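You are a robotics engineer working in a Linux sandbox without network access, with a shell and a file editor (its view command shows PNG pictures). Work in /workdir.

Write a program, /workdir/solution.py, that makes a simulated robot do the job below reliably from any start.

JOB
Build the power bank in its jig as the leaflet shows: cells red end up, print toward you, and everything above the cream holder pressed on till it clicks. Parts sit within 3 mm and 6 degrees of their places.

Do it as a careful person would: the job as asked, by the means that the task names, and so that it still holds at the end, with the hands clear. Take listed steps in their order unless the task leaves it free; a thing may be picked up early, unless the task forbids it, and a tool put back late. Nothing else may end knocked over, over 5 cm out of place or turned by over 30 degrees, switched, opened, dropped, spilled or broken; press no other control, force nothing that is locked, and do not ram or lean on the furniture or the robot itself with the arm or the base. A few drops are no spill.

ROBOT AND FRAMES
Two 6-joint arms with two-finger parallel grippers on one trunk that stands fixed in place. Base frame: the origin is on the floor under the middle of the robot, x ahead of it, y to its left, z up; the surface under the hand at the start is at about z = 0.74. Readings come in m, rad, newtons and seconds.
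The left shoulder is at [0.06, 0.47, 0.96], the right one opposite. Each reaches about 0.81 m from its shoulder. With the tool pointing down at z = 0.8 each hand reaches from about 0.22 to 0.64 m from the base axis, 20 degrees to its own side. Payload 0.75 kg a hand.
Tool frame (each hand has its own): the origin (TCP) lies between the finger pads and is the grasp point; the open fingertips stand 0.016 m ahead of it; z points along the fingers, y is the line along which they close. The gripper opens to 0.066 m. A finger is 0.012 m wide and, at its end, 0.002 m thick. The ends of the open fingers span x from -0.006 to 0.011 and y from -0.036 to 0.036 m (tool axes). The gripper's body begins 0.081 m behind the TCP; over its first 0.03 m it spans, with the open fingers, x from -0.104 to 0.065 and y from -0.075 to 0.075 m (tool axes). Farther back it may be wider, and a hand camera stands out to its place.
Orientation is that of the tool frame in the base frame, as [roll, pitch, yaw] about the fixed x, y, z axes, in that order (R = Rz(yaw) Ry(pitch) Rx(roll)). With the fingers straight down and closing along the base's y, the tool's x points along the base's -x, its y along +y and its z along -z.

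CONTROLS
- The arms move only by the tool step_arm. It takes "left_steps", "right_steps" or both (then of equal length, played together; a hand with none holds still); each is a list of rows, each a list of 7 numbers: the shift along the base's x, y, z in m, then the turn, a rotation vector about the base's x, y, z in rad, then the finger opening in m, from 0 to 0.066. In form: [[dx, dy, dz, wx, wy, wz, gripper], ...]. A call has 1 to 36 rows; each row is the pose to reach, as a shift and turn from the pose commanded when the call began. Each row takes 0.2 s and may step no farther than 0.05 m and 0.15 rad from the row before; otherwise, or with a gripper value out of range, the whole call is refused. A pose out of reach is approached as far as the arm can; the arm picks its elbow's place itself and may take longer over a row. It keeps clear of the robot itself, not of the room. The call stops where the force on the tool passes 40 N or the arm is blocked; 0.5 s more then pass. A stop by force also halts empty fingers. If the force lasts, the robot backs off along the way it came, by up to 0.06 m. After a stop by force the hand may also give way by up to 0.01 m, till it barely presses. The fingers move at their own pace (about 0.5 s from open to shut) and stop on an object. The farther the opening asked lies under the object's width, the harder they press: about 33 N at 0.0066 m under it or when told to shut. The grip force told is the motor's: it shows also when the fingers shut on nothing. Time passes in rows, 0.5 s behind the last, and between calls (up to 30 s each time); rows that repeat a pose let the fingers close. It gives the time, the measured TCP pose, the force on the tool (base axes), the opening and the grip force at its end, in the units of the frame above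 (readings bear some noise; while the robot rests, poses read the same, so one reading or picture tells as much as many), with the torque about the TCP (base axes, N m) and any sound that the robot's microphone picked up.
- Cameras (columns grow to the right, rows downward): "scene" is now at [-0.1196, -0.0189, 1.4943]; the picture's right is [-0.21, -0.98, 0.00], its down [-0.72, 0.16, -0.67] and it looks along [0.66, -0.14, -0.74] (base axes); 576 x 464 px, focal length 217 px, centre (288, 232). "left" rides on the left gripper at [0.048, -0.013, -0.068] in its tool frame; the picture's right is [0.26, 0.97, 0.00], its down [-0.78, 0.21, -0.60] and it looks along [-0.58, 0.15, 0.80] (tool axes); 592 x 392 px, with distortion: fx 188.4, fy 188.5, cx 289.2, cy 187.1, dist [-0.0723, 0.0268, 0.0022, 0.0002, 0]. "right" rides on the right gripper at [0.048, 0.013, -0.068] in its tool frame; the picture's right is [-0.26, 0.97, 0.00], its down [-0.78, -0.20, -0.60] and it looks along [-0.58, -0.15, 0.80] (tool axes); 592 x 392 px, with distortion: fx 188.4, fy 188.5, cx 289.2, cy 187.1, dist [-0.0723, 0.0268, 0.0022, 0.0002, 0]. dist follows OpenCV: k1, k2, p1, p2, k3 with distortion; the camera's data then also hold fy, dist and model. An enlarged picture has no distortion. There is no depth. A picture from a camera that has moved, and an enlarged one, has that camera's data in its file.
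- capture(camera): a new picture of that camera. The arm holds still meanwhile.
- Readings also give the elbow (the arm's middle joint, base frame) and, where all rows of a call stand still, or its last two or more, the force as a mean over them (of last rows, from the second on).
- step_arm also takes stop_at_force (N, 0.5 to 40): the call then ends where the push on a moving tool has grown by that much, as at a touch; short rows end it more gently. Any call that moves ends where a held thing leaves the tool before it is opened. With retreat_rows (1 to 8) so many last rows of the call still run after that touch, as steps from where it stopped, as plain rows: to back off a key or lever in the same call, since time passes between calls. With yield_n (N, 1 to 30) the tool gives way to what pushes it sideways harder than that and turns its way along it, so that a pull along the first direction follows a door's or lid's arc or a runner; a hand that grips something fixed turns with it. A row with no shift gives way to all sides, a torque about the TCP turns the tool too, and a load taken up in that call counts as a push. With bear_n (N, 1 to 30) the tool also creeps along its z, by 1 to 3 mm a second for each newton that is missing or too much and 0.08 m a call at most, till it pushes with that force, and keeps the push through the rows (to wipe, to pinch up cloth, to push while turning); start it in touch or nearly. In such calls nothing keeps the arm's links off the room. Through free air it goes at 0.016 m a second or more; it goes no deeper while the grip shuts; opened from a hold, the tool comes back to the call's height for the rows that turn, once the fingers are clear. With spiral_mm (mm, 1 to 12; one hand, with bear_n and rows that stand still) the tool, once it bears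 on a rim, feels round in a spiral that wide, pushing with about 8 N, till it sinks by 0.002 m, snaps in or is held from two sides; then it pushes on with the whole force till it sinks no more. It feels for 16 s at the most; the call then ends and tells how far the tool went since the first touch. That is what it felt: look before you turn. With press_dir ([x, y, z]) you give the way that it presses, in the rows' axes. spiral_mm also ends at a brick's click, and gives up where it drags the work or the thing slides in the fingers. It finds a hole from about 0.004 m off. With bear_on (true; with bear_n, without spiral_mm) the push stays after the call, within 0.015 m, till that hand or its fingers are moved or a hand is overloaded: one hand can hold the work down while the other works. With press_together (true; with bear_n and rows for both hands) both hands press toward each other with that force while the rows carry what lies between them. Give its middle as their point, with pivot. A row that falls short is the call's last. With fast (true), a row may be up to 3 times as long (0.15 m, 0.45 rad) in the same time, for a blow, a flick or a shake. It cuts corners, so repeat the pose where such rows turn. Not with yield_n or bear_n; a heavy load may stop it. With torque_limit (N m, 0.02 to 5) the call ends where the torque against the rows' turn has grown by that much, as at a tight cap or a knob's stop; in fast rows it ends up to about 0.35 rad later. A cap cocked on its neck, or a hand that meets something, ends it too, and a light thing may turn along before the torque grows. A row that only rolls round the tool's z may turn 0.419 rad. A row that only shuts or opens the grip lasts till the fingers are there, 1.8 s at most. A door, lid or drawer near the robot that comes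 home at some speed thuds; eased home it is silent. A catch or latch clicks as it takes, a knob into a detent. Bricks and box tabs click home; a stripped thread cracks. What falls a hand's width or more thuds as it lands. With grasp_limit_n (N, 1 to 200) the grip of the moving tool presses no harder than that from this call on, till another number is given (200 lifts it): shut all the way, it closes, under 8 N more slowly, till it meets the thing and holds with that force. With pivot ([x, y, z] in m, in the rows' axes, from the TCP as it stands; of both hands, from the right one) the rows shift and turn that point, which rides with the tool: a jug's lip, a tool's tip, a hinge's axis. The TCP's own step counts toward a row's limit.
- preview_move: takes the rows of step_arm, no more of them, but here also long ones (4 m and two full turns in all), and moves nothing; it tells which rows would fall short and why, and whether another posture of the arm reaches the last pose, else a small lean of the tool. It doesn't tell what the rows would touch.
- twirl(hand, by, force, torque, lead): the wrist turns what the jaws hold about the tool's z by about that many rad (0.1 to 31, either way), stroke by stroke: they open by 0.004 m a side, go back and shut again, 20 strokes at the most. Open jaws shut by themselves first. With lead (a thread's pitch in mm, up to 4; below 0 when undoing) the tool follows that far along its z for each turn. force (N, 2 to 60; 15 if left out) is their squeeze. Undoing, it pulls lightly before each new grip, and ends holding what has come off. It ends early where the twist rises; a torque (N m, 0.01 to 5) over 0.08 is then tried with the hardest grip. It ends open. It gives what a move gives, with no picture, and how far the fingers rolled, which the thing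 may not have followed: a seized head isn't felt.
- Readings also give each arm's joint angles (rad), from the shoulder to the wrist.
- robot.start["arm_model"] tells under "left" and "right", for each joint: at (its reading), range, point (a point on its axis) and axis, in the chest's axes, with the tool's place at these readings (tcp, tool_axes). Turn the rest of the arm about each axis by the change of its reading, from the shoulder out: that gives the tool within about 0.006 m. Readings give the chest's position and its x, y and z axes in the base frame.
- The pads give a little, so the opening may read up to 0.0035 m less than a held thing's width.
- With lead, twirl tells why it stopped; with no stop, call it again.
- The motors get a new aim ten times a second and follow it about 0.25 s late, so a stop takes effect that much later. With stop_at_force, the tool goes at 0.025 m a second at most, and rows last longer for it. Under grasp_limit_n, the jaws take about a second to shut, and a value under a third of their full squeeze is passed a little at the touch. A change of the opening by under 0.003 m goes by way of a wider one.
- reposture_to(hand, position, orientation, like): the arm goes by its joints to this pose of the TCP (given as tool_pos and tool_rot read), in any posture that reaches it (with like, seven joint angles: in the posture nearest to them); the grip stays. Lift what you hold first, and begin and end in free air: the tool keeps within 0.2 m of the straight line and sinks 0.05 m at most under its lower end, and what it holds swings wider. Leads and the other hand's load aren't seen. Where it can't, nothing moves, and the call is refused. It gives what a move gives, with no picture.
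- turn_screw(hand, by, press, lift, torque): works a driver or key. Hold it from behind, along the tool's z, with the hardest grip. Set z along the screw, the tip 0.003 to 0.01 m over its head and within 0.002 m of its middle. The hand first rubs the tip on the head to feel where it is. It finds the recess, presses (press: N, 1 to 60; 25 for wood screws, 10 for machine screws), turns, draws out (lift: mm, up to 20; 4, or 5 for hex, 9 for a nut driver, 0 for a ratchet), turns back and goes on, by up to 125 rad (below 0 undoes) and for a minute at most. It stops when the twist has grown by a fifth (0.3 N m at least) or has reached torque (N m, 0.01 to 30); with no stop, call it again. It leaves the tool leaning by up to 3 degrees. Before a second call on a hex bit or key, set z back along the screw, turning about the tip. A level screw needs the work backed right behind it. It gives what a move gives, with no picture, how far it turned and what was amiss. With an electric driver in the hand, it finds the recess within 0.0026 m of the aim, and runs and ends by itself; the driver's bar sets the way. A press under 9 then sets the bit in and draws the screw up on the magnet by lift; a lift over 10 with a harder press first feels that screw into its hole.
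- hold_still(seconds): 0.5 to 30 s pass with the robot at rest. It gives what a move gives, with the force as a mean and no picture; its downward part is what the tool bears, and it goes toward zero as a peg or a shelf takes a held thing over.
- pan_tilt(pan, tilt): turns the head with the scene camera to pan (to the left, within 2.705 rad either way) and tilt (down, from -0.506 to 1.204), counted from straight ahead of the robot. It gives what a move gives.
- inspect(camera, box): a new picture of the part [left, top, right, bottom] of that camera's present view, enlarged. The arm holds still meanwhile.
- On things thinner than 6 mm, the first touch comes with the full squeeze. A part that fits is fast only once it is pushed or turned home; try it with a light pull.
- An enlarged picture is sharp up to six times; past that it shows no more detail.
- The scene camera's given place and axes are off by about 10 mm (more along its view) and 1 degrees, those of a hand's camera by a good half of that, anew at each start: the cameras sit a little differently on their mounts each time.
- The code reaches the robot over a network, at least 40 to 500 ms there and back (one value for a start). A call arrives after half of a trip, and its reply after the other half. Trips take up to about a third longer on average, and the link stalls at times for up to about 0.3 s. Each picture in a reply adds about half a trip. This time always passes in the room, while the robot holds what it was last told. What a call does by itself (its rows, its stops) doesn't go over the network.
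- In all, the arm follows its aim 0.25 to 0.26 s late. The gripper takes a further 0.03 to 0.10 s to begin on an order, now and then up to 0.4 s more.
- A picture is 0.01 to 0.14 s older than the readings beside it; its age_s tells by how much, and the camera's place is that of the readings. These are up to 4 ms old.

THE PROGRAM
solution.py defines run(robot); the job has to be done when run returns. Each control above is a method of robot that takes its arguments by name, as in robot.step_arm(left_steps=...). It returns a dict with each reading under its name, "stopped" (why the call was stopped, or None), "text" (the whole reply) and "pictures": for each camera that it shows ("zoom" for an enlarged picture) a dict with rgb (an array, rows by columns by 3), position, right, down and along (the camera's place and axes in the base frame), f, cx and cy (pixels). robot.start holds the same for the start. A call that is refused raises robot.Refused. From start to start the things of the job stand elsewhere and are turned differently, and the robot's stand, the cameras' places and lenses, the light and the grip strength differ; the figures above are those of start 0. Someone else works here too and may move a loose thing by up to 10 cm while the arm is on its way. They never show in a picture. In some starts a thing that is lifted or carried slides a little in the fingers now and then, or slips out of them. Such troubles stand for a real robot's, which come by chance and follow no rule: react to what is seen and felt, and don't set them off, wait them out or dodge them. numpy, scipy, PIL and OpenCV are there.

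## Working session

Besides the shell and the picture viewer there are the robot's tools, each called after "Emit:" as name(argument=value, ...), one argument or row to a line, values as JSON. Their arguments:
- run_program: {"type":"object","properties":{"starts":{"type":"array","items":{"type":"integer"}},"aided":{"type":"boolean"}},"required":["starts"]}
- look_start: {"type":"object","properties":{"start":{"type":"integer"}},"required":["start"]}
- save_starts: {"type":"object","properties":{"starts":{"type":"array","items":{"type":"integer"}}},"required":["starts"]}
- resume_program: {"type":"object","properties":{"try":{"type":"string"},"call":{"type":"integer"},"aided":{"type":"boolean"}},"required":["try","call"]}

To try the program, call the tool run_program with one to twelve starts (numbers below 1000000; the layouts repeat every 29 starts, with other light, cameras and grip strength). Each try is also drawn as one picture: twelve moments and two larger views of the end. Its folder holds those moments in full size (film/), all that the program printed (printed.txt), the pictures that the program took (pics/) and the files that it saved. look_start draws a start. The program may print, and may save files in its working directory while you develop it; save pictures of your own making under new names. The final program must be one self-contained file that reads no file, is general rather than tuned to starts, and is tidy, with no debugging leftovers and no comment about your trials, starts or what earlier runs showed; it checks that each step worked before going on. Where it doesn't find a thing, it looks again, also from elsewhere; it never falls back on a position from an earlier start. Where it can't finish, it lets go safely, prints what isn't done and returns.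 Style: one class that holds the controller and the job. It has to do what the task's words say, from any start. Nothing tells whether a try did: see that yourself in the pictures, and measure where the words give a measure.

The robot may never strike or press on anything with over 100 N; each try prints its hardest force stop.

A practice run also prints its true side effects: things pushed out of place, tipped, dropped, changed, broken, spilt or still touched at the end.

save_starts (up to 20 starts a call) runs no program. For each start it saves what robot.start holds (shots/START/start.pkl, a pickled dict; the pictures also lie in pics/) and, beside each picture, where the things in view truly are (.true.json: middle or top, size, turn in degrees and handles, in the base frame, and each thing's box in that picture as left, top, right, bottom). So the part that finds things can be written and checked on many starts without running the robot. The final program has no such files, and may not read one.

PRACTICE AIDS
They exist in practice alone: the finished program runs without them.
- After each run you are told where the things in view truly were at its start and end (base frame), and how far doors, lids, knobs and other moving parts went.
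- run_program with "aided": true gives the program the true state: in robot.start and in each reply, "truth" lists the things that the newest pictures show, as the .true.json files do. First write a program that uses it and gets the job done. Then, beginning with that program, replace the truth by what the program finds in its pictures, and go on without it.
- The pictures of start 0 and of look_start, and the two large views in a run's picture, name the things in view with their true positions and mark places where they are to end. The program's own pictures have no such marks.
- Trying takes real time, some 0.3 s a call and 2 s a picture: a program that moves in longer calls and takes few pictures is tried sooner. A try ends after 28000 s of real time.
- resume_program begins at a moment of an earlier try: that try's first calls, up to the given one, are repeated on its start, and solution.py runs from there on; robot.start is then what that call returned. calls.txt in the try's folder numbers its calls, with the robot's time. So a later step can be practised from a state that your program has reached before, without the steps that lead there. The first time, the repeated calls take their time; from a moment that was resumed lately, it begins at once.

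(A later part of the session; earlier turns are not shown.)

```bash
cd /workdir/src; cat g_plan.py
```

```text
    # ------------------------------------------------------------ planning grasps
    # A part gets from grasp to grasp by being set down on the table or by being handed over.
    # Costs stand for risk; they are infinite for what can't be done.

    def reach_costs(self, arm, *tools):
        """The cost of passing through these tool poses, for both wrist postures."""
        joints = self.postures(arm, np.array(tools))
        room = np.where(np.abs(np.diff(joints, axis=0)).max((0, -1)) < 0.9, self.freedom(arm, joints).min(0), 0)
        return np.where(room > 0.1, (0.3 / np.maximum(room, 0.1)) ** 2, np.inf)

    def pick_costs(self, arm, tools, widths, room, solids, others=None):
        """The cost of coming to these tool poses and of lifting from them, and the opening to come with.

        The fingers keep clear of the solids as they come, and of the others, if there are any, as they close."""
        back = tools @ pose(at=-RUN_IN * Z)
        costs = self.reach_costs(arm, back, tools, shifted(tools, LIFT * Z)).min(-1)
        ok = np.flatnonzero(np.isfinite(costs) & (carry(tools, PALM_SHAPE.corners.reshape(-1, 3))[..., 2].min(1) > TABLE))
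        run_in = np.minimum(*[hand_gaps(tools[ok] @ pose(at=-by * Z), widths[ok] + 2 * SPARES[1], solids) for by in (0.015, RUN_IN)])
        ok, run_in = ok[run_in > -MM], run_in[run_in > -MM]
        run_in = np.minimum(run_in, hand_gaps(tools[ok], widths[ok], others or solids))
        openings = np.minimum(widths[ok] + 2 * SPARES[:, None], WIDEST)
        risks = np.array([gap_cost(np.minimum(hand_gaps(tools[ok], opening, solids), run_in)) + gap_cost(own[ok]) for opening, own in zip(openings, room)])
        total, best = np.full(len(tools), np.inf), widths.copy()
        total[ok], best[ok] = costs[ok] + risks.min(0), openings[risks.argmin(0), np.arange(len(ok))]
        return total, best

    def pick_table(self, arm, part, poses, solids):
        """pick_costs for the part at each of these poses, each of its like turns and each grasp."""
        tools = (poses[:, None] @ part.turns)[:, :, None] @ part.grasps
        repeats = len(poses) * len(part.turns)
        costs, openings = self.pick_costs(arm, tools.reshape(-1, 4, 4), np.tile(part.widths, repeats), np.tile(part.room, repeats), solids)
        return costs.reshape(tools.shape[:3]), openings.reshape(tools.shape[:3])

    @staticmethod
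    def slope(arm, part):
        """The turn that makes the far corner of the part's foot its lowest."""
        return np.cross(Z, np.r_[part.slopes * np.sign(-arm.base[:2, 3]), 0])

    def seat_costs(self, arm, part, seat, grasps, widths, solids):
        """The poses in which the part may enter its seat (turned alike, leaning), and their cost with each grasp."""
        goals = (seat @ pose(turn(np.outer(LEANS, X)))[:, None] @ part.turns).reshape(-1, 4, 4)
        tools = (goals[:, None] @ grasps).reshape(-1, 4, 4)
        sloping = (nudged(goals, np.r_[(part.entries[0] + HOVER / 2) * Z, self.slope(arm, part)])[:, None] @ grasps).reshape(-1, 4, 4)
        costs = 3 * self.reach_costs(arm, shifted(tools, part.release.mean() * Z), sloping, shifted(sloping, -HOVER * Z)).min(-1)
        ok = np.flatnonzero(np.isfinite(costs))
        openings, high = np.tile(widths, len(goals))[ok] + 2 * SPARES[0], shifted(tools[ok], part.release[1] * Z)
        costs[ok] += gap_cost(np.minimum(*[hand_gaps(high @ pose(at=-by * Z), openings, solids) for by in (0, 0.012)]))
        costs[ok] += 0.15 * gap_cost(np.maximum(hand_gaps(tools[ok], openings, solids), 0)) + 1.5 * (1 - tools[ok, 2, 0])
        return goals, costs.reshape(len(goals), -1) + np.repeat(40 * LEANS, len(part.turns))[:, None]

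    @staticmethod
    def pass_costs(part, grasps, widths, taken):
        """The cost of handing the part from these grasps to the part's grasp number taken, for each like turn."""
        tools = (inverse(part.turns @ part.grasps[taken])[:, None] @ grasps).reshape(-1, 4, 4)
        ok = np.flatnonzero(tools[:, 2, 2] < 0.35)
        taker = placed((fingers_shape(part.widths[taken] + 2 * SPARES[1]), EYE), (fingers_shape(part.widths[taken]), EYE), (PALM_SHAPE, EYE), (WRIST_SHAPE, EYE))
        costs = np.full(len(tools), np.inf)
        costs[ok] = 3 + 2 * gap_cost(np.minimum(*[hand_gaps(tools[ok], np.tile(widths, len(part.turns))[ok] + by, taker) for by in (0, 2 * SPARES[0])]) - MM)
        costs[ok] += 1 + tools[ok, 2, 2]
        return costs.reshape(len(part.turns), -1)

    def free_spot(self, part, arm=None):
        """A place on the table as far as may be from all things: between the arms, or out of the way before one of them."""
        spots = np.array([(x, y, 0) for x in np.arange(-0.12, 0.121, 0.02) for y in np.arange(-0.33, -0.245, 0.02)])
        spots[:, 0] += 0.3 * self.midline + 0.7 * arm.base[0, 3] if arm else self.midline
        things = np.array([carry(m, body.middle) for body, m in self.lying()] + [Z + Y])
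        sizes = np.array([body.size.max() / 2 for body, _ in self.lying()] + [0])
        clear = (np.linalg.norm(spots[:, None, :2] - things[:, :2], axis=2) - sizes).min(1) - part.size.max() / 2
        reach = np.max([np.linalg.norm(spots[:, :2] - each.base[:2, 3], axis=1) for each in ([arm] if arm else self.arms)], 0)
        return spots[np.argmax(np.minimum(clear, 0.04) + 0.3 * np.minimum(clear, 0.14) - 0.5 * np.abs(reach - np.clip(reach, 0.32, 0.53)) - 0.1 * np.abs(spots[:, 1] + 0.3))]

    @staticmethod
    def resting_places(part, spot, attitudes=None):
        """The part's poses on the table at a spot, in its safe attitudes unless others are given."""
        places = part.rests if attitudes is None else attitudes
        at = spot - carry(places, part.middle)
        at[:, 2] = TABLE - carry(places, part.points)[..., 2].min(1)
        return shifted(places, at)

    def rest_costs(self, arm, places, solids):
        """The poses from which the held thing may be let go onto these places, and their costs."""
        goals = (places[:, None] @ arm.held.part.turns).reshape(-1, 4, 4)
        tips = FINGER_SKIN[:, :3] + arm.grip_width / 2 * Y
        drops = np.maximum(TABLE - carry(goals @ arm.grasp, np.vstack([tips, tips * [1, -1, 1]]))[..., 2].min(1), 0)
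        goals, n = shifted(goals, np.outer(drops, Z)), len(goals)
        costs = self.pick_costs(arm, shifted(goals @ arm.grasp, MM * Z), np.full(n, arm.grip_width), np.tile(SPARES[:, None], n), solids)[0]
        return goals, costs + 2 * drops / MM

    def chart(self, thing, seat):
        """For each hand and grasp, what it still costs to get the thing to the seat."""
        part, solids = thing.part, self.obstacles(thing)
        places = self.resting_places(part, self.free_spot(part))
        rest = np.array([self.pick_table(arm, part, places, solids)[0].min(1) for arm in self.arms])
        values = np.array([self.seat_costs(arm, part, seat, part.grasps, part.widths, solids)[1].min(0) for arm in self.arms]) + part.costs
        for _ in range(3):
            from_rest = 3 + (rest + values[:, None]).min((0, 2))
            better = (rest + from_rest[:, None]).min(1)
            for giver in (0, 1):
                for taken in cheapest(values[1 - giver]):
                    if taken not in part.passes:
                        part.passes[taken] = self.pass_costs(part, part.grasps, part.widths, taken).min(0)
                    better[giver] = np.minimum(better[giver], part.passes[taken] + values[1 - giver, taken])
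            values = np.minimum(values, better + part.costs)
        return Record(seat=seat, solids=solids, values=values, places=places, from_rest=3 + (rest + values[:, None]).min((0, 2)))

    def eased_costs(self, arm, thing, grasps, rise, twist, lean):
        """pick_costs for a hand that is raised, and turned so that its fingers turn the thing as they close; with its poses."""
        part, tools, solids = thing.part, shifted(thing.pose @ grasps, rise * Z), self.obstacles(thing)
        widths, room = np.tile(part.widths, len(part.turns)), np.tile(part.room, len(part.turns))
        pivots, swings = pose(at=carry(tools, PAD)), pose(turn(twist * Z + lean * np.cross(tools[:, :3, 1], Z)))
        swings = pivots @ swings @ inverse(pivots)
        if twist or lean:
            widths = widths / np.cos(twist + lean) + 0.012 * np.tan(abs(twist + lean))
            costs, openings = self.pick_costs(arm, swings @ tools, widths, np.tile(SPARES[:, None], len(tools)), self.obstacles(), solids)
            costs += 12 * (widths > 0.5 * part.size.max()) * bool(twist)
            for i in np.flatnonzero(np.isfinite(costs)):
                costs[i] += gap_cost(distances(carry(swings[i] @ thing.pose, part.points) + 4 * MM * Z, solids).min())
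        else:
            costs, openings = self.pick_costs(arm, tools, widths, room, solids)
        costs[(np.abs(tools[:, 2, 1]) > 0.3) & bool(rise or twist or lean)] = np.inf
        return costs, openings, inverse(thing.pose) @ tools, inverse(thing.pose) @ swings @ tools

    def best_pick(self, thing, values):
        """The cheapest way to take up a thing that lies somewhere, given what each hand and grasp still cost after it."""
        part, best = thing.part, Record(cost=np.inf)
        grasps = (part.turns[:, None] @ part.grasps).reshape(-1, 4, 4)
        for rise, twist, lean, cost in EASINGS:
            for arm, value in zip(self.arms, values):
                if best.cost > value.min() + cost + 1 and not (twist and part.turns is ROUND):
                    costs, openings, held, aims = self.eased_costs(arm, thing, grasps, rise, twist, lean)
                    costs += cost + np.tile(value, len(part.turns)) + self.random.uniform(0, self.mishaps, costs.shape)
                    for failed in (inverse(thing.pose) @ tool for tool in self.fumbles):
                        parallel = np.abs((aims * failed)[:, :3, :3].sum(1)).min(1) > np.cos(25 * DEG)
                        costs += 15 * parallel * (np.linalg.norm(aims[:, :3, 3] - failed[:3, 3], axis=1) < 0.01)
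                    i = costs.argmin()
                    if costs[i] < best.cost:
                        best = Record(cost=costs[i], arm=arm, grasp=held[i], aim=aims[i], width=part.widths[i % len(part.widths)], opening=openings[i])
        return best

    @staticmethod
    def shoves(thing):
        """The ways in which a lying thing can be shoved, straight or round by one end: its poses along each, and the track of the point that is pushed."""
        part, shares = thing.part, np.linspace(0, 1, 6)
        middle, length = carry(thing.pose, part.middle), thing.pose[:3, part.size.argmax()] * [1, 1, 0] * part.size.max()
        ways = [(pose(at=np.outer(shares, far * way)), middle) for way in ROUND[::2, :3, 0] for far in (0.025, 0.05, 0.08)]
        for end in (length, -length) * int(np.linalg.norm(length) > 0.05):
            for pivot, angles in ((pose(at=middle - 0.23 * end), (-55, -40, -25, 25, 40, 55)), (pose(at=middle + 0.12 * end), (-70, 70))):
                ways += [(pivot @ pose(turn(np.outer(shares, angle * DEG * Z))) @ inverse(pivot), middle + 0.42 * end) for angle in angles]
        return np.array([moves @ thing.pose for moves, _ in ways]), np.array([carry(moves, point) for moves, point in ways])

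    def overhang(self, part, poses):
        """How far a part at these poses reaches under the robot's platform and the room round it."""
        return BODY.corners[..., 0].max() - carry(inverse(self.room) @ poses, part.points)[..., 0].min(-1)

    def shove_costs(self, thing, paths, values):
        """The cost of what is in the way of these paths of a thing, and of taking it at their ends or else shoving it on."""
        part, ends = thing.part, paths[:, -1]
        points = carry(paths[:, 1:], part.points) + 1.5 * MM * Z
        hindrances = placed((STATION if points[..., 2].min() < TABLE / 4 else FIXTURES, EYE), (WALLS, EYE), (BASE, EYE), *self.lying(thing))
        gaps = distances(points, hindrances).min(-1)
        outward = np.array([(carry(ends, part.middle) - arm.base[:3, 3]) * [1, 1, 0] for arm in self.arms])
        reach, across = np.linalg.norm(outward, axis=2), np.abs(np.cross(unit(outward), ends[:, :3, part.size.argmax()])[..., 2])
        later = values.min() + 30 + (np.abs(reach - np.clip(reach, 0.3, 0.55)) * (100 + 100 * across)).min(0) - 0.2 * gaps[:, -1] / MM
        costs = 8 * np.maximum(-gaps.min(1), 0) / MM + 10 * np.exp(-gaps[:, -1] / (8 * MM)) + 0.6 * np.maximum(self.overhang(part, ends) / MM + 50, 0)
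        free = cheapest(costs + later, 30000 // (len(part.turns) * len(part.grasps)))
        for arm, value in zip(self.arms, values):
            later[free] = np.minimum(later[free], (self.pick_table(arm, part, ends[free], self.obstacles(thing))[0].min(1) + value).min(1))
        return costs + later

    def best_stroke(self, arm, thing, track):
        """The tool poses with which the shut fingertips push a thing along a track, or drag it where they can't get behind it."""
        way, points, best = unit(track[1] - track[0]), carry(thing.pose, thing.part.points), Record(cost=np.inf)
        others, solids, behind = self.obstacles(thing), self.obstacles(), track[0] - np.outer(np.arange(0, 0.1, MM), way)
        low, high = points[:, 2].min(), points[:, 2].max()
        inside = distances(behind + np.linspace(low - track[0, 2], high - track[0, 2], 8)[:, None, None] * Z, placed((thing.part.shape, thing.pose))).min(0) < MM
        back, tilt, bearing, roll = np.mgrid[-6:19:6, 15:66:5, -45:46:15, 0:360:90].reshape(4, -1)
        starts = (behind[np.flatnonzero(inside).max(initial=0)] - np.outer(back * MM, way)) * [1, 1, 0] + (low + 4 * MM) * Z
        tools = fingertip_poses(starts, np.arctan2(*(starts - arm.base[:3, 3]).T[1::-1]) + bearing * DEG, tilt * DEG, roll * DEG)[0]
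        costs = self.reach_costs(arm, shifted(tools, (high - low + 0.01) * Z), tools, shifted(tools, track[-1] - track[0])).min(-1) + 0.03 * tilt + 4 * (back < 0)
        rises = np.arange(0, high - low + 2 * MM, 2 * MM)
        for i in cheapest(costs, 300):
            if costs[i] < best.cost:
                free = np.minimum.accumulate(hand_gaps(shifted(tools[i], np.outer(rises[::-1], Z)), 0, solids) > 0)
                rise = rises[-free.sum()]
                path = shifted(tools[i], np.vstack([np.zeros(3), track - track[0] + max(back[i], 0) * MM * way]) + rise * Z)
                cost = costs[i] + 0.5 * gap_cost(hand_gaps(path, 0, others).min()) + 8 * rise / rises[-1]
                if free.any() and cost < best.cost:
                    best = Record(cost=cost, arm=arm, path=path, sink=min(rise, 9 * MM))
        return best

    def best_shove(self, thing, values):
        """The best stroke by which a thing gets to where it is easier to take."""
        paths, tracks = self.shoves(thing)
        costs, best = 4 + self.shove_costs(thing, paths, values) + self.random.uniform(0, 2 * self.mishaps, len(paths)), Record(cost=np.inf)
        for i in cheapest(costs):
            for arm in self.arms:
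                if costs[i] < best.cost:
                    stroke = self.best_stroke(arm, thing, tracks[i])
                    stroke.cost, stroke.end = stroke.cost + costs[i], paths[i, -1]
                    best = min(best, stroke, key=lambda each: each.cost)
        return best

    def best_start(self, thing, chart):
        """The best first move with a lying thing: to pick it up or, where that is hard or has failed, to shove it."""
        options = [self.best_pick(thing, chart.values)]
        options[0].cost += 10 * len(self.fumbles)
        if options[0].cost > chart.values.min() + (99 if self.on_stack(thing) else AWKWARD) and not self.lies_in(thing, chart.seat):
            options.append(self.best_shove(thing, chart.values))
        return min(options, key=lambda option: option.cost)

    def best_move(self, arm, chart):
        """What best to do next with the thing that the arm holds: seat it, set it down or hand it over."""
        part, grasp, width = arm.held.part, arm.grasp[None], np.array([arm.grip_width])
        goals, costs = self.seat_costs(arm, part, chart.seat, grasp, width, chart.solids)
        options = [Record(cost=costs.min(), action="seat", goal=goals[costs.argmin()])]
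        goals, costs = self.rest_costs(arm, chart.places, chart.solids)
        costs += chart.from_rest.repeat(len(part.turns))
        options.append(Record(cost=costs.min(), action="rest", goal=goals[costs.argmin()]))
        values = chart.values[int(arm is self.arms[0])]
        for taken in cheapest(values, 60):
            costs = self.pass_costs(part, grasp, width, taken)[:, 0] + values[taken] + self.random.uniform(0, self.mishaps)
            taking = part.turns[costs.argmin()] @ part.grasps[taken]
            options.append(Record(cost=costs.min(), action="pass", grasp=taking, aim=taking, width=part.widths[taken],
                                  opening=min(part.widths[taken] + 2 * SPARES[1], WIDEST)))
        for option in sorted(options, key=lambda option: option.cost)[:12]:
            if option.action == "pass":
                option.goal = self.meeting(arm, option.grasp)
            if np.isfinite(option.cost) and option.goal is not None:
                return option
        raise Snag("there is no way on with the %s" % part.name)

    def meeting(self, giver, grasp):
        """A pose of the held thing, low over the table, at which both hands can hold it; None if there is none."""
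        part, taker, solids = giver.held.part, self.other(giver), self.obstacles()
        poses = pose(Rotation.random(6000, rng=self.random).as_matrix())
        spots = self.free_spot(part) + self.random.uniform([-0.02, -0.01, 0.05], [0.02, 0.04, 0.24], (len(poses), 3))
        poses, costs = shifted(poses, spots - carry(poses, part.middle)), 12 * spots[:, 2]
        for arm, g in ((giver, giver.grasp), (taker, grasp)):
            tools = poses @ g
            joints = np.nan_to_num(self.postures(arm, tools))
            costs += (self.reach_costs(arm, tools, tools @ pose(at=-RUN_IN * Z)) + 0.08 * np.abs(joints - arm.joints).sum(-1)).min(-1)
            costs += 2 * np.maximum(tools[:, 2, 2], 0) + np.maximum(tools[:, 0, 2] * arm.signs[0], -0.3)
            costs[carry(tools, PALM_SHAPE.corners.reshape(-1, 3))[..., 2].min(1) < TABLE + 0.015] = np.inf
        best = poses[cheapest(costs, 250)]
        if len(best):
            gaps = np.min([hand_gaps(best @ g @ pose(at=-by * Z), WIDEST, solids) for g in (giver.grasp, grasp) for by in (0, RUN_IN)]
                          + [distances(carry(best, part.points), solids).min(1)], 0)
            return next(iter(best[gaps > 0.015]), None)
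        return None
```

```bash
cd /workdir/src; head -200 h_handle.py
```

```text
    # ------------------------------------------------------------ handling parts

    def come_to(self, arm, *tools):
        """Travels to the first of some tool poses, in the posture that serves best for all of them."""
        joints = self.postures(arm, tools[0])
        costs = self.reach_costs(arm, *tools) + 0.1 * np.nan_to_num(np.abs(joints - arm.joints).sum(1))
        if not np.isfinite(costs.min()):
            raise Snag("out of the %s arm's reach" % arm.name)
        self.travel(arm, joints[costs.argmin()])

    def clear_above(self, arm, tool, joints, least=0.0):
        """The lowest pose straight over a tool pose at which the hand and its load are clear of all things."""
        tools = shifted(tool, np.outer(np.arange(least, 0.125, 0.005), Z))
        joints = self.posture_near(arm, tools, joints)
        reached = np.minimum.accumulate(leeway(joints)) > 0.05
        return tools[np.where(reached, np.minimum(self.arm_gaps(arm, np.nan_to_num(joints), self.obstacles()), 0.018), -1).argmax()]

    def come_over(self, arm, *tools):
        """Like come_to, but the last stretch between other things leads straight down."""
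        above = self.clear_above(arm, tools[0], self.postures(arm, tools[0])[self.reach_costs(arm, *tools).argmin()])
        self.come_to(arm, above, *tools)
        if above[2, 3] > tools[0][2, 3]:
            self.glide(arm, tools[0], 6 * MM)

    def rise(self, arm, least):
        self.withdraw(arm, self.clear_above(arm, self.tool(arm), arm.joints, least))
        if self.arm_gaps(arm, arm.joints[None], self.obstacles())[0] < 8 * MM:
            self.dip(arm, -0.03)

    def find_in_hand(self, arm, swing=np.zeros(3)):
        """Measures how the held thing sits between the fingers, which may have failed to swing it round."""
        thing, tool = arm.held, self.tool(arm)
        cover = turned(spread([1.5 * MM, 0.4 * MM, 1.5 * MM], [0.05, 0.06, 0.03]), tool[:3, :3]) + spread(0.01 * np.linalg.norm(swing), 0)
        cover[3:, 3:] += 0.5 * np.outer(swing, swing)
        pic = self.look_at(arm, thing)
        found = track(thing.part.shape, thing.pose, pic, about(cover, thing.pose, carry(tool, PAD)), ASTRAY)
        self.trace("in hand", found, thing.pose, tool)  #D
        if found.match > 0.4:
            self.put(thing, found.pose)
            self.face(thing, pic)

    def grasp(self, arm, thing, pick, doubt):
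        """Comes up to a thing, takes aim by the hand's camera and closes the fingers on it."""
        body, back = thing.part.shape, pose(at=-RUN_IN * Z)
        grasp, width, opening = pick.aim, pick.width, pick.opening
        self.grip(arm, opening)
        self.come_to(arm, thing.pose @ grasp @ back, thing.pose @ grasp, shifted(thing.pose @ grasp, LIFT * Z))
        anchor, cover = thing.pose, about(doubt, thing.pose, carry(thing.pose, thing.part.middle))
        pic = self.look_at(arm, thing)
        found = track(body, anchor, pic, cover, SLID)
        self.trace("far", found, anchor)  #D
        if found.match < 0.5:
            self.face(thing, pic)
            raise Snag("the %s is not where it was" % thing.part.name)
        self.put(thing, found.pose)
        near = pose(at=-0.016 * Z)
        self.glide(arm, thing.pose @ grasp @ near)
        found = locate(body, thing.pose, self.look_at(arm, thing), found.cover + spread(0.3 * MM, 0.005))
        self.trace("near", found, thing.pose)  #D
        self.put(thing, found.pose)
        self.settle(arm, thing.pose @ grasp @ near, 1.8 * MM, tries=2)
        self.glide(arm, thing.pose @ grasp, 4 * MM)
        self.settle(arm, thing.pose @ grasp, 1.4 * MM)
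        self.trace("at", None, thing.pose @ grasp, self.tool(arm))  #D
        self.grip(arm, 0)
        print("   opening %.1f for %.1f" % (arm.opening / MM, width / MM))  #D
        if not width - max(4.5 * MM, 0.1 * width) < arm.opening < max(width + 2.5 * MM, opening - 2 * SPARES[2]):
            self.relax(arm)
            self.let_go(arm, opening)
            raise Snag("the fingers missed the %s" % thing.part.name)
        tool, aimed = self.tool(arm), thing.pose @ grasp
        centred = shifted(aimed @ inverse(pick.grasp), tool[:3, 1] * (tool[:3, 1] @ (tool[:3, 3] - aimed[:3, 3])))
        arm.held, arm.grasp, arm.grip_width = thing, inverse(centred) @ tool, width

    def let_go(self, arm, opening, away=RUN_IN):
        """Opens the fingers and draws them back."""
        tool, arm.held = self.tool(arm), None
        self.grip(arm, opening)
        self.glide(arm, tool @ pose(at=-away * Z))

    def pick_up(self, thing, pick):
        arm = pick.arm
        self.park(self.other(arm))
        self.fumbles.append(thing.pose @ pick.aim)
        self.grasp(arm, thing, pick, spread(2.5 * MM, 0.04))
        if self.overhang(thing.part, thing.pose) > 0:
            self.glide(arm, shifted(self.tool(arm), self.overhang(thing.part, thing.pose) * Y + 3 * MM * Z), 4 * MM)
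        self.rise(arm, LIFT)
        self.fumbles.clear()
        self.find_in_hand(arm, thing.pose[:3, :3] @ offset(pick.aim, pick.grasp)[3:])

    def set_down(self, arm, goal):
        thing, tool = arm.held, goal @ arm.grasp
        self.come_to(arm, shifted(tool, 0.025 * Z), tool)
        self.glide(arm, shifted(tool, 5 * MM * Z))
        self.settle(arm, shifted(tool, 5 * MM * Z), 2.5 * MM, tries=2)
        self.glide(arm, shifted(tool, -3 * MM * Z), 2 * MM, learn=False)
        self.trace("down", None, goal, thing.pose)  #D
        at = shifted(goal, (thing.pose[:3, 3] - goal[:3, 3]) * [1, 1, 0])
        self.let_go(arm, arm.grip_width + 2 * SPARES[2])
        thing.pose = at

    def rest(self, arm, aside=False):
        """Sets the held thing down in the safest way that there is."""
        part, solids = arm.held.part, self.obstacles()
        tilted = (pose(turn(15 * DEG * np.array([X, -X, Y, -Y])))[:, None] @ part.rests).reshape(-1, 4, 4)
        for attitudes in (part.rests, part.attitudes, tilted):
            for spot in (self.free_spot(part, each) for each in ((arm, None) if aside else (None, arm))):
                goals, costs = self.rest_costs(arm, self.resting_places(part, spot, attitudes), solids)
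                if np.isfinite(costs.min()):
                    return self.set_down(arm, goals[costs.argmin()])
        raise Snag("there is no place to set down the %s" % part.name)

    def shove(self, thing, stroke):
        """Moves a thing along with the shut fingertips."""
        arm, self.fumbles = stroke.arm, []
        self.park(self.other(arm))
        self.grip(arm, 0)
        self.come_over(arm, shifted(stroke.path[0], 0.025 * Z), stroke.path[0], stroke.path[-1])
        found = locate(thing.part.shape, thing.pose, self.look_at(arm, thing), spread(2.5 * MM, 0.03))
        path = shifted(stroke.path, (carry(found.pose, thing.part.middle) - carry(thing.pose, thing.part.middle)) * [1, 1, 0])
        self.trace("shove", found, thing.pose)  #D
        self.glide(arm, shifted(path[0], 3 * MM * Z), 4 * MM)
        self.settle(arm, shifted(path[0], 3 * MM * Z), 1.5 * MM)
        thing.pose, joints = stroke.end, [arm.joints]
        for tool in shifted(path, -stroke.sink * Z):
            joints.extend(self.straight(arm, joints[-1], tool, 4 * MM))
        if leeway(np.array(joints)).min() > 0:
            self.follow(arm, joints[1:], learn=False)
        self.trace("shoved", None, path[-1], self.tool(arm))  #D
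        self.relax(arm)
        self.rise(arm, LIFT)

    def make_way(self, thing, seat, cost):
        """Sets aside a loose thing that makes another one hard to take or to seat; tells whether there was one."""
        ends = np.array([thing.pose[:3, 3], seat[:3, 3]])
        reaches = [(np.linalg.norm(each.pose[:3, 3] - ends, axis=1).min() - 2 * each.part.size.max(), each) for each in self.loose() if each is not thing]
        for _, blocker in sorted((pair for pair in reaches if pair[0] < 0.04), key=lambda pair: pair[0])[:4]:
            self.forget(blocker)
            eased = self.best_start(thing, self.chart(thing, seat)).cost
            self.things.append(blocker)
            if eased < cost - 10:
                part, solids = blocker.part, self.obstacles(blocker)
                values = [self.pick_table(arm, part, self.resting_places(part, self.free_spot(part, arm)), solids)[0].min((0, 1)) for arm in self.arms]
                pick = self.best_pick(blocker, values + part.costs)
                print("  blocker", part.name, "%.1f -> %.1f, %.1f" % (cost, eased, pick.cost))  #D
                if pick.cost < cost - eased:
                    self.pick_up(blocker, pick)
                    self.rest(pick.arm, aside=True)
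                    return True
        return False

    def hand_over(self, giver, pick):
        thing, taker = giver.held, self.other(giver)
        tool = pick.goal @ giver.grasp
        self.come_to(giver, tool, tool @ pose(at=-RUN_IN * Z))
        self.relax(giver)
        self.find_in_hand(giver)
        self.grasp(taker, thing, pick, spread(2.5 * MM, 0.03))
        giver.held = None
        self.let_go(giver, giver.grip_width + 2 * SPARES[1], 0.06)
        self.find_in_hand(taker)
        self.park(giver)

    def fetch(self, thing, seat):
        """Gets a thing into a hand in such a way that it can be seated; tells the hand and the pose to aim for."""
        chart = self.chart(thing, seat)
        print("  chart", chart.values.min(1).round(1))  #D
        for _ in range(8):
            arm = next((arm for arm in self.arms if arm.held), None)
            if arm is None:
                start = self.best_start(thing, chart)
                print("  start", round(start.cost, 1), *([] if start.cost > 1e9 else [start.arm.name, carry(start.grasp, PAD) * 1e3, start.width] if hasattr(start, "grasp") else ["SHOVE", start.arm.name, carry(start.path[[0, -1]], PAD).ravel() * 1e3, start.sink]))  #D
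                if start.cost > AWKWARD and self.make_way(thing, seat, start.cost):
                    chart = self.chart(thing, seat)
                elif not np.isfinite(start.cost):
                    raise Snag("there is no way to take the %s" % thing.part.name)
                elif hasattr(start, "grasp"):
                    self.pick_up(thing, start)
                else:
                    self.shove(thing, start)
                    raise Snag("the %s was hard to take and has been shoved aside" % thing.part.name)
                continue
            move = self.best_move(arm, chart)
            print("  move", arm.name, move.action, round(move.cost, 1))  #D
            if move.action == "seat":
                return arm, move.goal
            if move.action == "rest":
                self.set_down(arm, move.goal)
            else:
                self.hand_over(arm, move)
        raise Snag("the %s does not get into a fit grasp" % thing.part.name)

    # ------------------------------------------------------------ seating parts

    def stack(self, but=None):
        return joined((BASE, EYE), *[(thing.part.shape, thing.pose) for thing in self.things if thing.seated and thing is not but])

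    def on_stack(self, thing):
        """Whether a thing lies on what is in the jig."""
```

```bash
cd /workdir/src; tail -n +201 h_handle.py
```

```text
        return all(thing is not arm.held for arm in self.arms) and over_jig(thing.part, thing.pose)

    def watch(self, arm, target):
        """Sets a free hand's camera to look at a place on the jig from the side."""
        solids = self.obstacles(arm=arm)
        joints = np.vstack([self.vantages(arm, target, distance, (55 * DEG, 75 * DEG)) for distance in (0.17, 0.21, 0.26)])
        eyes = (self.tool(arm, joints) @ arm.eye)[:, :3, 3]
        upright = (self.tool(arm, joints) @ arm.eye)[:, 2, 1]
        costs = 20 * np.linalg.norm(eyes - target, axis=1) + 0.15 * np.abs(joints - arm.joints).sum(1) + upright + 2 * unit(eyes - target)[:, 0] * -arm.signs[0]
        joints = joints[np.argsort(costs)[:80]]
        free = self.arm_gaps(arm, joints, solids) > 0.014
        if free.any():
            self.travel(arm, joints[free.argmax()])
            self.relax(arm)

    def register(self, arm, thing, seat):
        """A picture of a thing at its seat, by which the arm's frame is also set right against the stack."""
        frame = np.vstack([carry(seat, thing.part.points), seat[:3, 3] + 0.035 * np.array([X, -X, Y, -Y])])
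        pic = self.look_at(arm, thing, frame)
        hiders, pic.blockers = pic.blockers, placed(*pic.hands, (thing.part.shape, thing.pose)).planes
        cover = about(spread(1.2 * MM, 0.005), EYE, seat[:3, 3])
        found = track(self.stack(thing), EYE, pic, cover, (2 * MM, 0.04))
        self.trace("stack " + arm.name, found, EYE, None, seat[:3, 3])  #D
        if found.match > 0.4 and found.seen > (25 if found.match > 0.6 else 40):
            arm.base, pic.pose, cover = inverse(found.pose) @ arm.base, inverse(found.pose) @ pic.pose, found.cover
            if arm.held:
                thing.pose = inverse(found.pose) @ thing.pose
        pic.blockers, pic.cover = hiders, cover + about(spread(0.1 * MM, 0.001), EYE, seat[:3, 3])
        return pic

    def measure(self, arms, thing, seat, cover, *doubts):
        """Measures a thing against the stack with the hands' cameras; tells how well the best picture matches."""
        best = 0
        for arm in arms:
            pic = self.register(arm, thing, seat)
            found = track(thing.part.shape, thing.pose, pic, cover, *doubts)
            self.trace("  thing", found, thing.pose)  #D
            best = max(best, found.match)
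            if found.match > 0.45:
                self.put(thing, found.pose)
                self.face(thing, pic)
                cover, doubts = found.cover, ()
        return best

    @staticmethod
    def bearings(arm):
        """The level directions outward from an arm to the jig, and across."""
        outward = unit(-arm.base[:3, 3] * [1, 1, 0])
        return np.array([outward, np.cross(Z, outward)])

    def tool_over(self, arm, goal, height, aside=(0, 0), sloping=1.0):
        """The tool's pose that has the held thing so high over its goal, and aside along the arm's bearings."""
        return nudged(goal, np.r_[aside @ self.bearings(arm) + height * Z, sloping * self.slope(arm, arm.held.part)]) @ arm.grasp

    def foot(self, arm, goal):
        """How far aside of its goal and how high over it the held thing is."""
        step = arm.held.pose[:3, 3] - goal[:3, 3]
        return self.bearings(arm) @ step, step[2]

    def clicked(self, thing):
        return thing.part.clicks and not self.owed

    def slide(self, arm, goal, entry, floor, aside):
        """Lands the held thing short of an opening, far corner first, and slides it outward till it drops in.

        Tells whether it went in, and the places that it swept."""
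        thing, part = arm.held, arm.held.part
        ready = self.tool_over(arm, goal, entry + 5 * MM, aside - [part.short, 0])
        self.glide(arm, ready, 4 * MM)
        for _ in range(3):
            miss = self.settle(arm, ready, [0.8 * MM, 0.8 * MM, 3 * MM], inverse(arm.grasp)[:3, 3], 3, part.size.max())
            if miss < 2.5:
                break
        before = self.foot(arm, goal)
        tools = [self.tool_over(arm, goal, entry - down * MM, [aside[0] - short * part.short, before[0][1]], sloping) for down, short, sloping in STROKE]
        reply = self.follow(arm, self.posture_near(arm, np.array(tools), arm.joints), learn=False)
        at, height = self.foot(arm, goal)
        print("   peck", self.robot.n, (aside * 1e3).round(1), round(miss, 1), (np.r_[before] * 1e3).round(1), (np.r_[at, height] * 1e3).round(1), (offset(goal, thing.pose)[3:] * 1e3).round(), reply[arm.name + "_force"])  #D
        if floor < height < entry - np.clip(0.3 * (entry - floor), 2.5 * MM, 5 * MM) and not self.clicked(thing):
            reply = self.glide(arm, self.tool_over(arm, goal, floor or -1.5 * MM, at / 2, 0), 2.5 * MM, learn=False)
            height = self.foot(arm, goal)[1]
            print("   sunk", (np.r_[self.foot(arm, goal)] * 1e3).round(1), (offset(goal, arm.held.pose)[3:] * 1e3).round(), reply[arm.name + "_force"])  #D
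        if self.clicked(thing) or height < min(max(floor + 4 * MM, entry - 7 * MM), max(entry - 2.5 * MM, floor)):
            return True, None
        self.withdraw(arm, self.tool_over(arm, goal, entry + 9 * MM, at), 5 * MM, learn=False)
        return False, np.linspace(before[0], at, 7)

    def jab(self, arm, goal, entry, floor, aside):
        """Lands the held thing right on a tight opening and bears down on it; tells the same as slide."""
        thing, foot = arm.held, inverse(arm.grasp)[:3, 3]
        self.alight(arm, self.tool_over(arm, goal, entry, aside), foot, 3.7 * MM, 0.45 * MM, thing.part.size.max())
        self.bear_down(arm, foot, thing.part.force, lambda _: self.clicked(thing) or self.foot(arm, goal)[1] < floor)
        print("   jab", self.robot.n, (np.r_[self.foot(arm, goal)] * 1e3).round(1), (offset(goal, thing.pose)[3:] * 1e3).round())  #D
        if not self.clicked(thing):
            self.measure((arm, self.other(arm)), thing, goal, spread([0.5 * MM, 0.5 * MM, 2 * MM], 0.05), SLID)
        at, height = self.foot(arm, goal)
        if self.clicked(thing) or height < 3.3 * MM:
            return True, None
        self.withdraw(arm, self.tool_over(arm, goal, entry + 9 * MM, at), 3 * MM, learn=False)
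        return False, at[None]

    def enter(self, arm, goal, entry, floor):
        """Leads the held thing past a rim and down to a height, trying the likeliest places first."""
        thing, part, popped = arm.held, arm.held.part, self.popped
        spots = np.mgrid[-4:4.1:0.25, -3:3.1:0.25].reshape(2, -1).T * MM
        chances = 1 / (1 + np.square(spots / MM).sum(1)) ** 2
        viewers = [arm]
        for attempt in range(6 if part in (PLUG, BUTTON) else 12):
            if attempt == (0 if part in (PLUG, LID) else 3):
                self.watch(self.other(arm), goal[:3, 3] + (entry + 0.01) * Z)
                viewers.append(self.other(arm))
            if part is PLUG or attempt in (0, 1, 3, 6, 9):
                self.measure(viewers, thing, goal, about(spread(0.8 * MM, 0.015), thing.pose, carry(self.tool(arm), PAD)), SLID)
            if apart(part, thing.pose, goal) > np.pi / 2:
                raise Snag("the %s is held the wrong way round" % part.name)
            entered, tried = (self.jab if part is PLUG else self.slide)(arm, goal, entry, floor, spots[chances.argmax()])
            if entered:
                return
            if self.popped > popped:
                raise Snag("something came loose under the %s" % part.name)
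            chances *= 1 - 0.7 * np.exp(-np.square((spots - tried[:, None]) / (0.8 * MM)).sum(2).min(0))
        if part is BUTTON:
            self.put(thing, thing.pose @ part.twin)
        raise Snag("the %s does not enter its seat" % part.name)

    def insert(self, arm, goal):
        """Leads the held thing into its seat as far as there is room for the fingers, and lets it go."""
        thing, part, opening = arm.held, arm.held.part, arm.grip_width + 2 * SPARES[0]
        heights = np.linspace(*part.release, 9)
        gaps = hand_gaps(np.array([self.tool_over(arm, goal, height, sloping=0) for height in heights]), opening, self.obstacles())
        lowest = heights[np.argmax(gaps > min(0.5 * MM, gaps.max() - 0.1 * MM))]
        print("   lowest", lowest, (gaps * 1e3).round(1))  #D
        self.come_over(arm, self.tool_over(arm, goal, part.entries[0] + HOVER), self.tool_over(arm, goal, part.release.mean(), sloping=0))
        try:
            for entry, floor in zip(part.entries, [*part.entries[1:] + HOVER, lowest]):
                self.enter(arm, goal, entry, floor)
        except Snag:
            if not self.clicked(thing):
                raise
        self.let_go(arm, arm.opening + 3.3 * MM if gaps.max() < MM else opening, 0.03)

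    def press(self, arm, thing, point, boldness):
        """Presses on a point of a thing with the shut fingertips till no click is owed, unless the point is covered."""
        part, point = thing.part, carry(thing.pose, point)
        tilt, way, roll = np.mgrid[25:66:8, -40:41:10, 0:360:90].reshape(3, -1) * DEG
        tools, tips = fingertip_poses(point, way + np.arctan2(*(point - arm.base[:3, 3])[1::-1]), tilt, roll)
        costs = self.reach_costs(arm, shifted(tools, 0.015 * Z), shifted(tools, -4 * MM * Z)).min(-1) + 0.3 * (1 - np.cos(roll))
        costs += gap_cost(hand_gaps(shifted(tools, 4 * MM * Z), 0, self.obstacles(arm=arm))) + 2 * np.abs(tilt - part.slant)
        costs += self.random.uniform(0, 2 * (boldness - 1), len(costs))
        if np.isfinite(costs.min()):
            tool, tip = tools[costs.argmin()], tips[costs.argmin()]
            self.rise(arm, 0.015)
            self.grip(arm, 0)
            self.come_to(arm, shifted(tool, 0.015 * Z), tool)
            self.register(arm, thing, thing.pose)
            print("   press", part.name, (point * 1e3).round(), "tilt %.0f roll %.0f" % (tilt[costs.argmin()] / DEG, roll[costs.argmin()] / DEG))  #D
            self.alight(arm, tool, tip, 5.5 * MM, 0.8 * MM)
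            self.bear_down(arm, tip, boldness * bearable(part, point), lambda share: share > part.firm and not self.owed)
            self.dip(arm, -0.02)

    @staticmethod
    def seat_near(thing, seat):
        """The seat, turned as the thing is."""
        like = seat @ thing.part.turns
        return like[np.linalg.norm(offset(like, thing.pose)[:, 3:], axis=1).argmin()]

    def lies_in(self, thing, seat):
        step = offset(self.seat_near(thing, seat), thing.pose)
        return np.linalg.norm(step[:2]) < 2.5 * MM and step[2] < thing.part.deepest and np.linalg.norm(step[3:5]) < 10 * DEG and abs(step[5]) < 20 * DEG

    def inspect_seat(self, arm, thing, seat):
        """Makes sure that a thing that was let go lies in its seat, and tells how high over it."""
        part, seat, clicked = thing.part, self.seat_near(thing, seat), self.clicked(thing)
        likely, fits = shifted(seat, np.clip(thing.pose[2, 3] - seat[2, 3], 0, 0.006) / 2 * Z * (not clicked)), []
        for viewer in (arm, self.other(arm)):
            thing.pose = likely
            if viewer is not arm:
                self.watch(viewer, carry(seat, part.middle))
            match = self.measure((viewer,), thing, seat, spread([0.7 * MM, 0.7 * MM, 3 * MM], 0.03), *[SLID] * (not clicked))
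            print("   seated %.2f" % match, (offset(seat, thing.pose) * 1e3).round(1))  #D
            if apart(part, thing.pose, seat) > np.pi / 2:
                raise Snag("the %s sits the wrong way round" % part.name)
            if clicked or match > 0.45 and self.lies_in(thing, seat):
                return thing.pose[2, 3] - seat[2, 3]
            fits.append((match, thing.pose))
        thing.pose = max(fits, key=lambda each: each[0])[1]
        raise Snag("the %s is not in its seat" % part.name)
```

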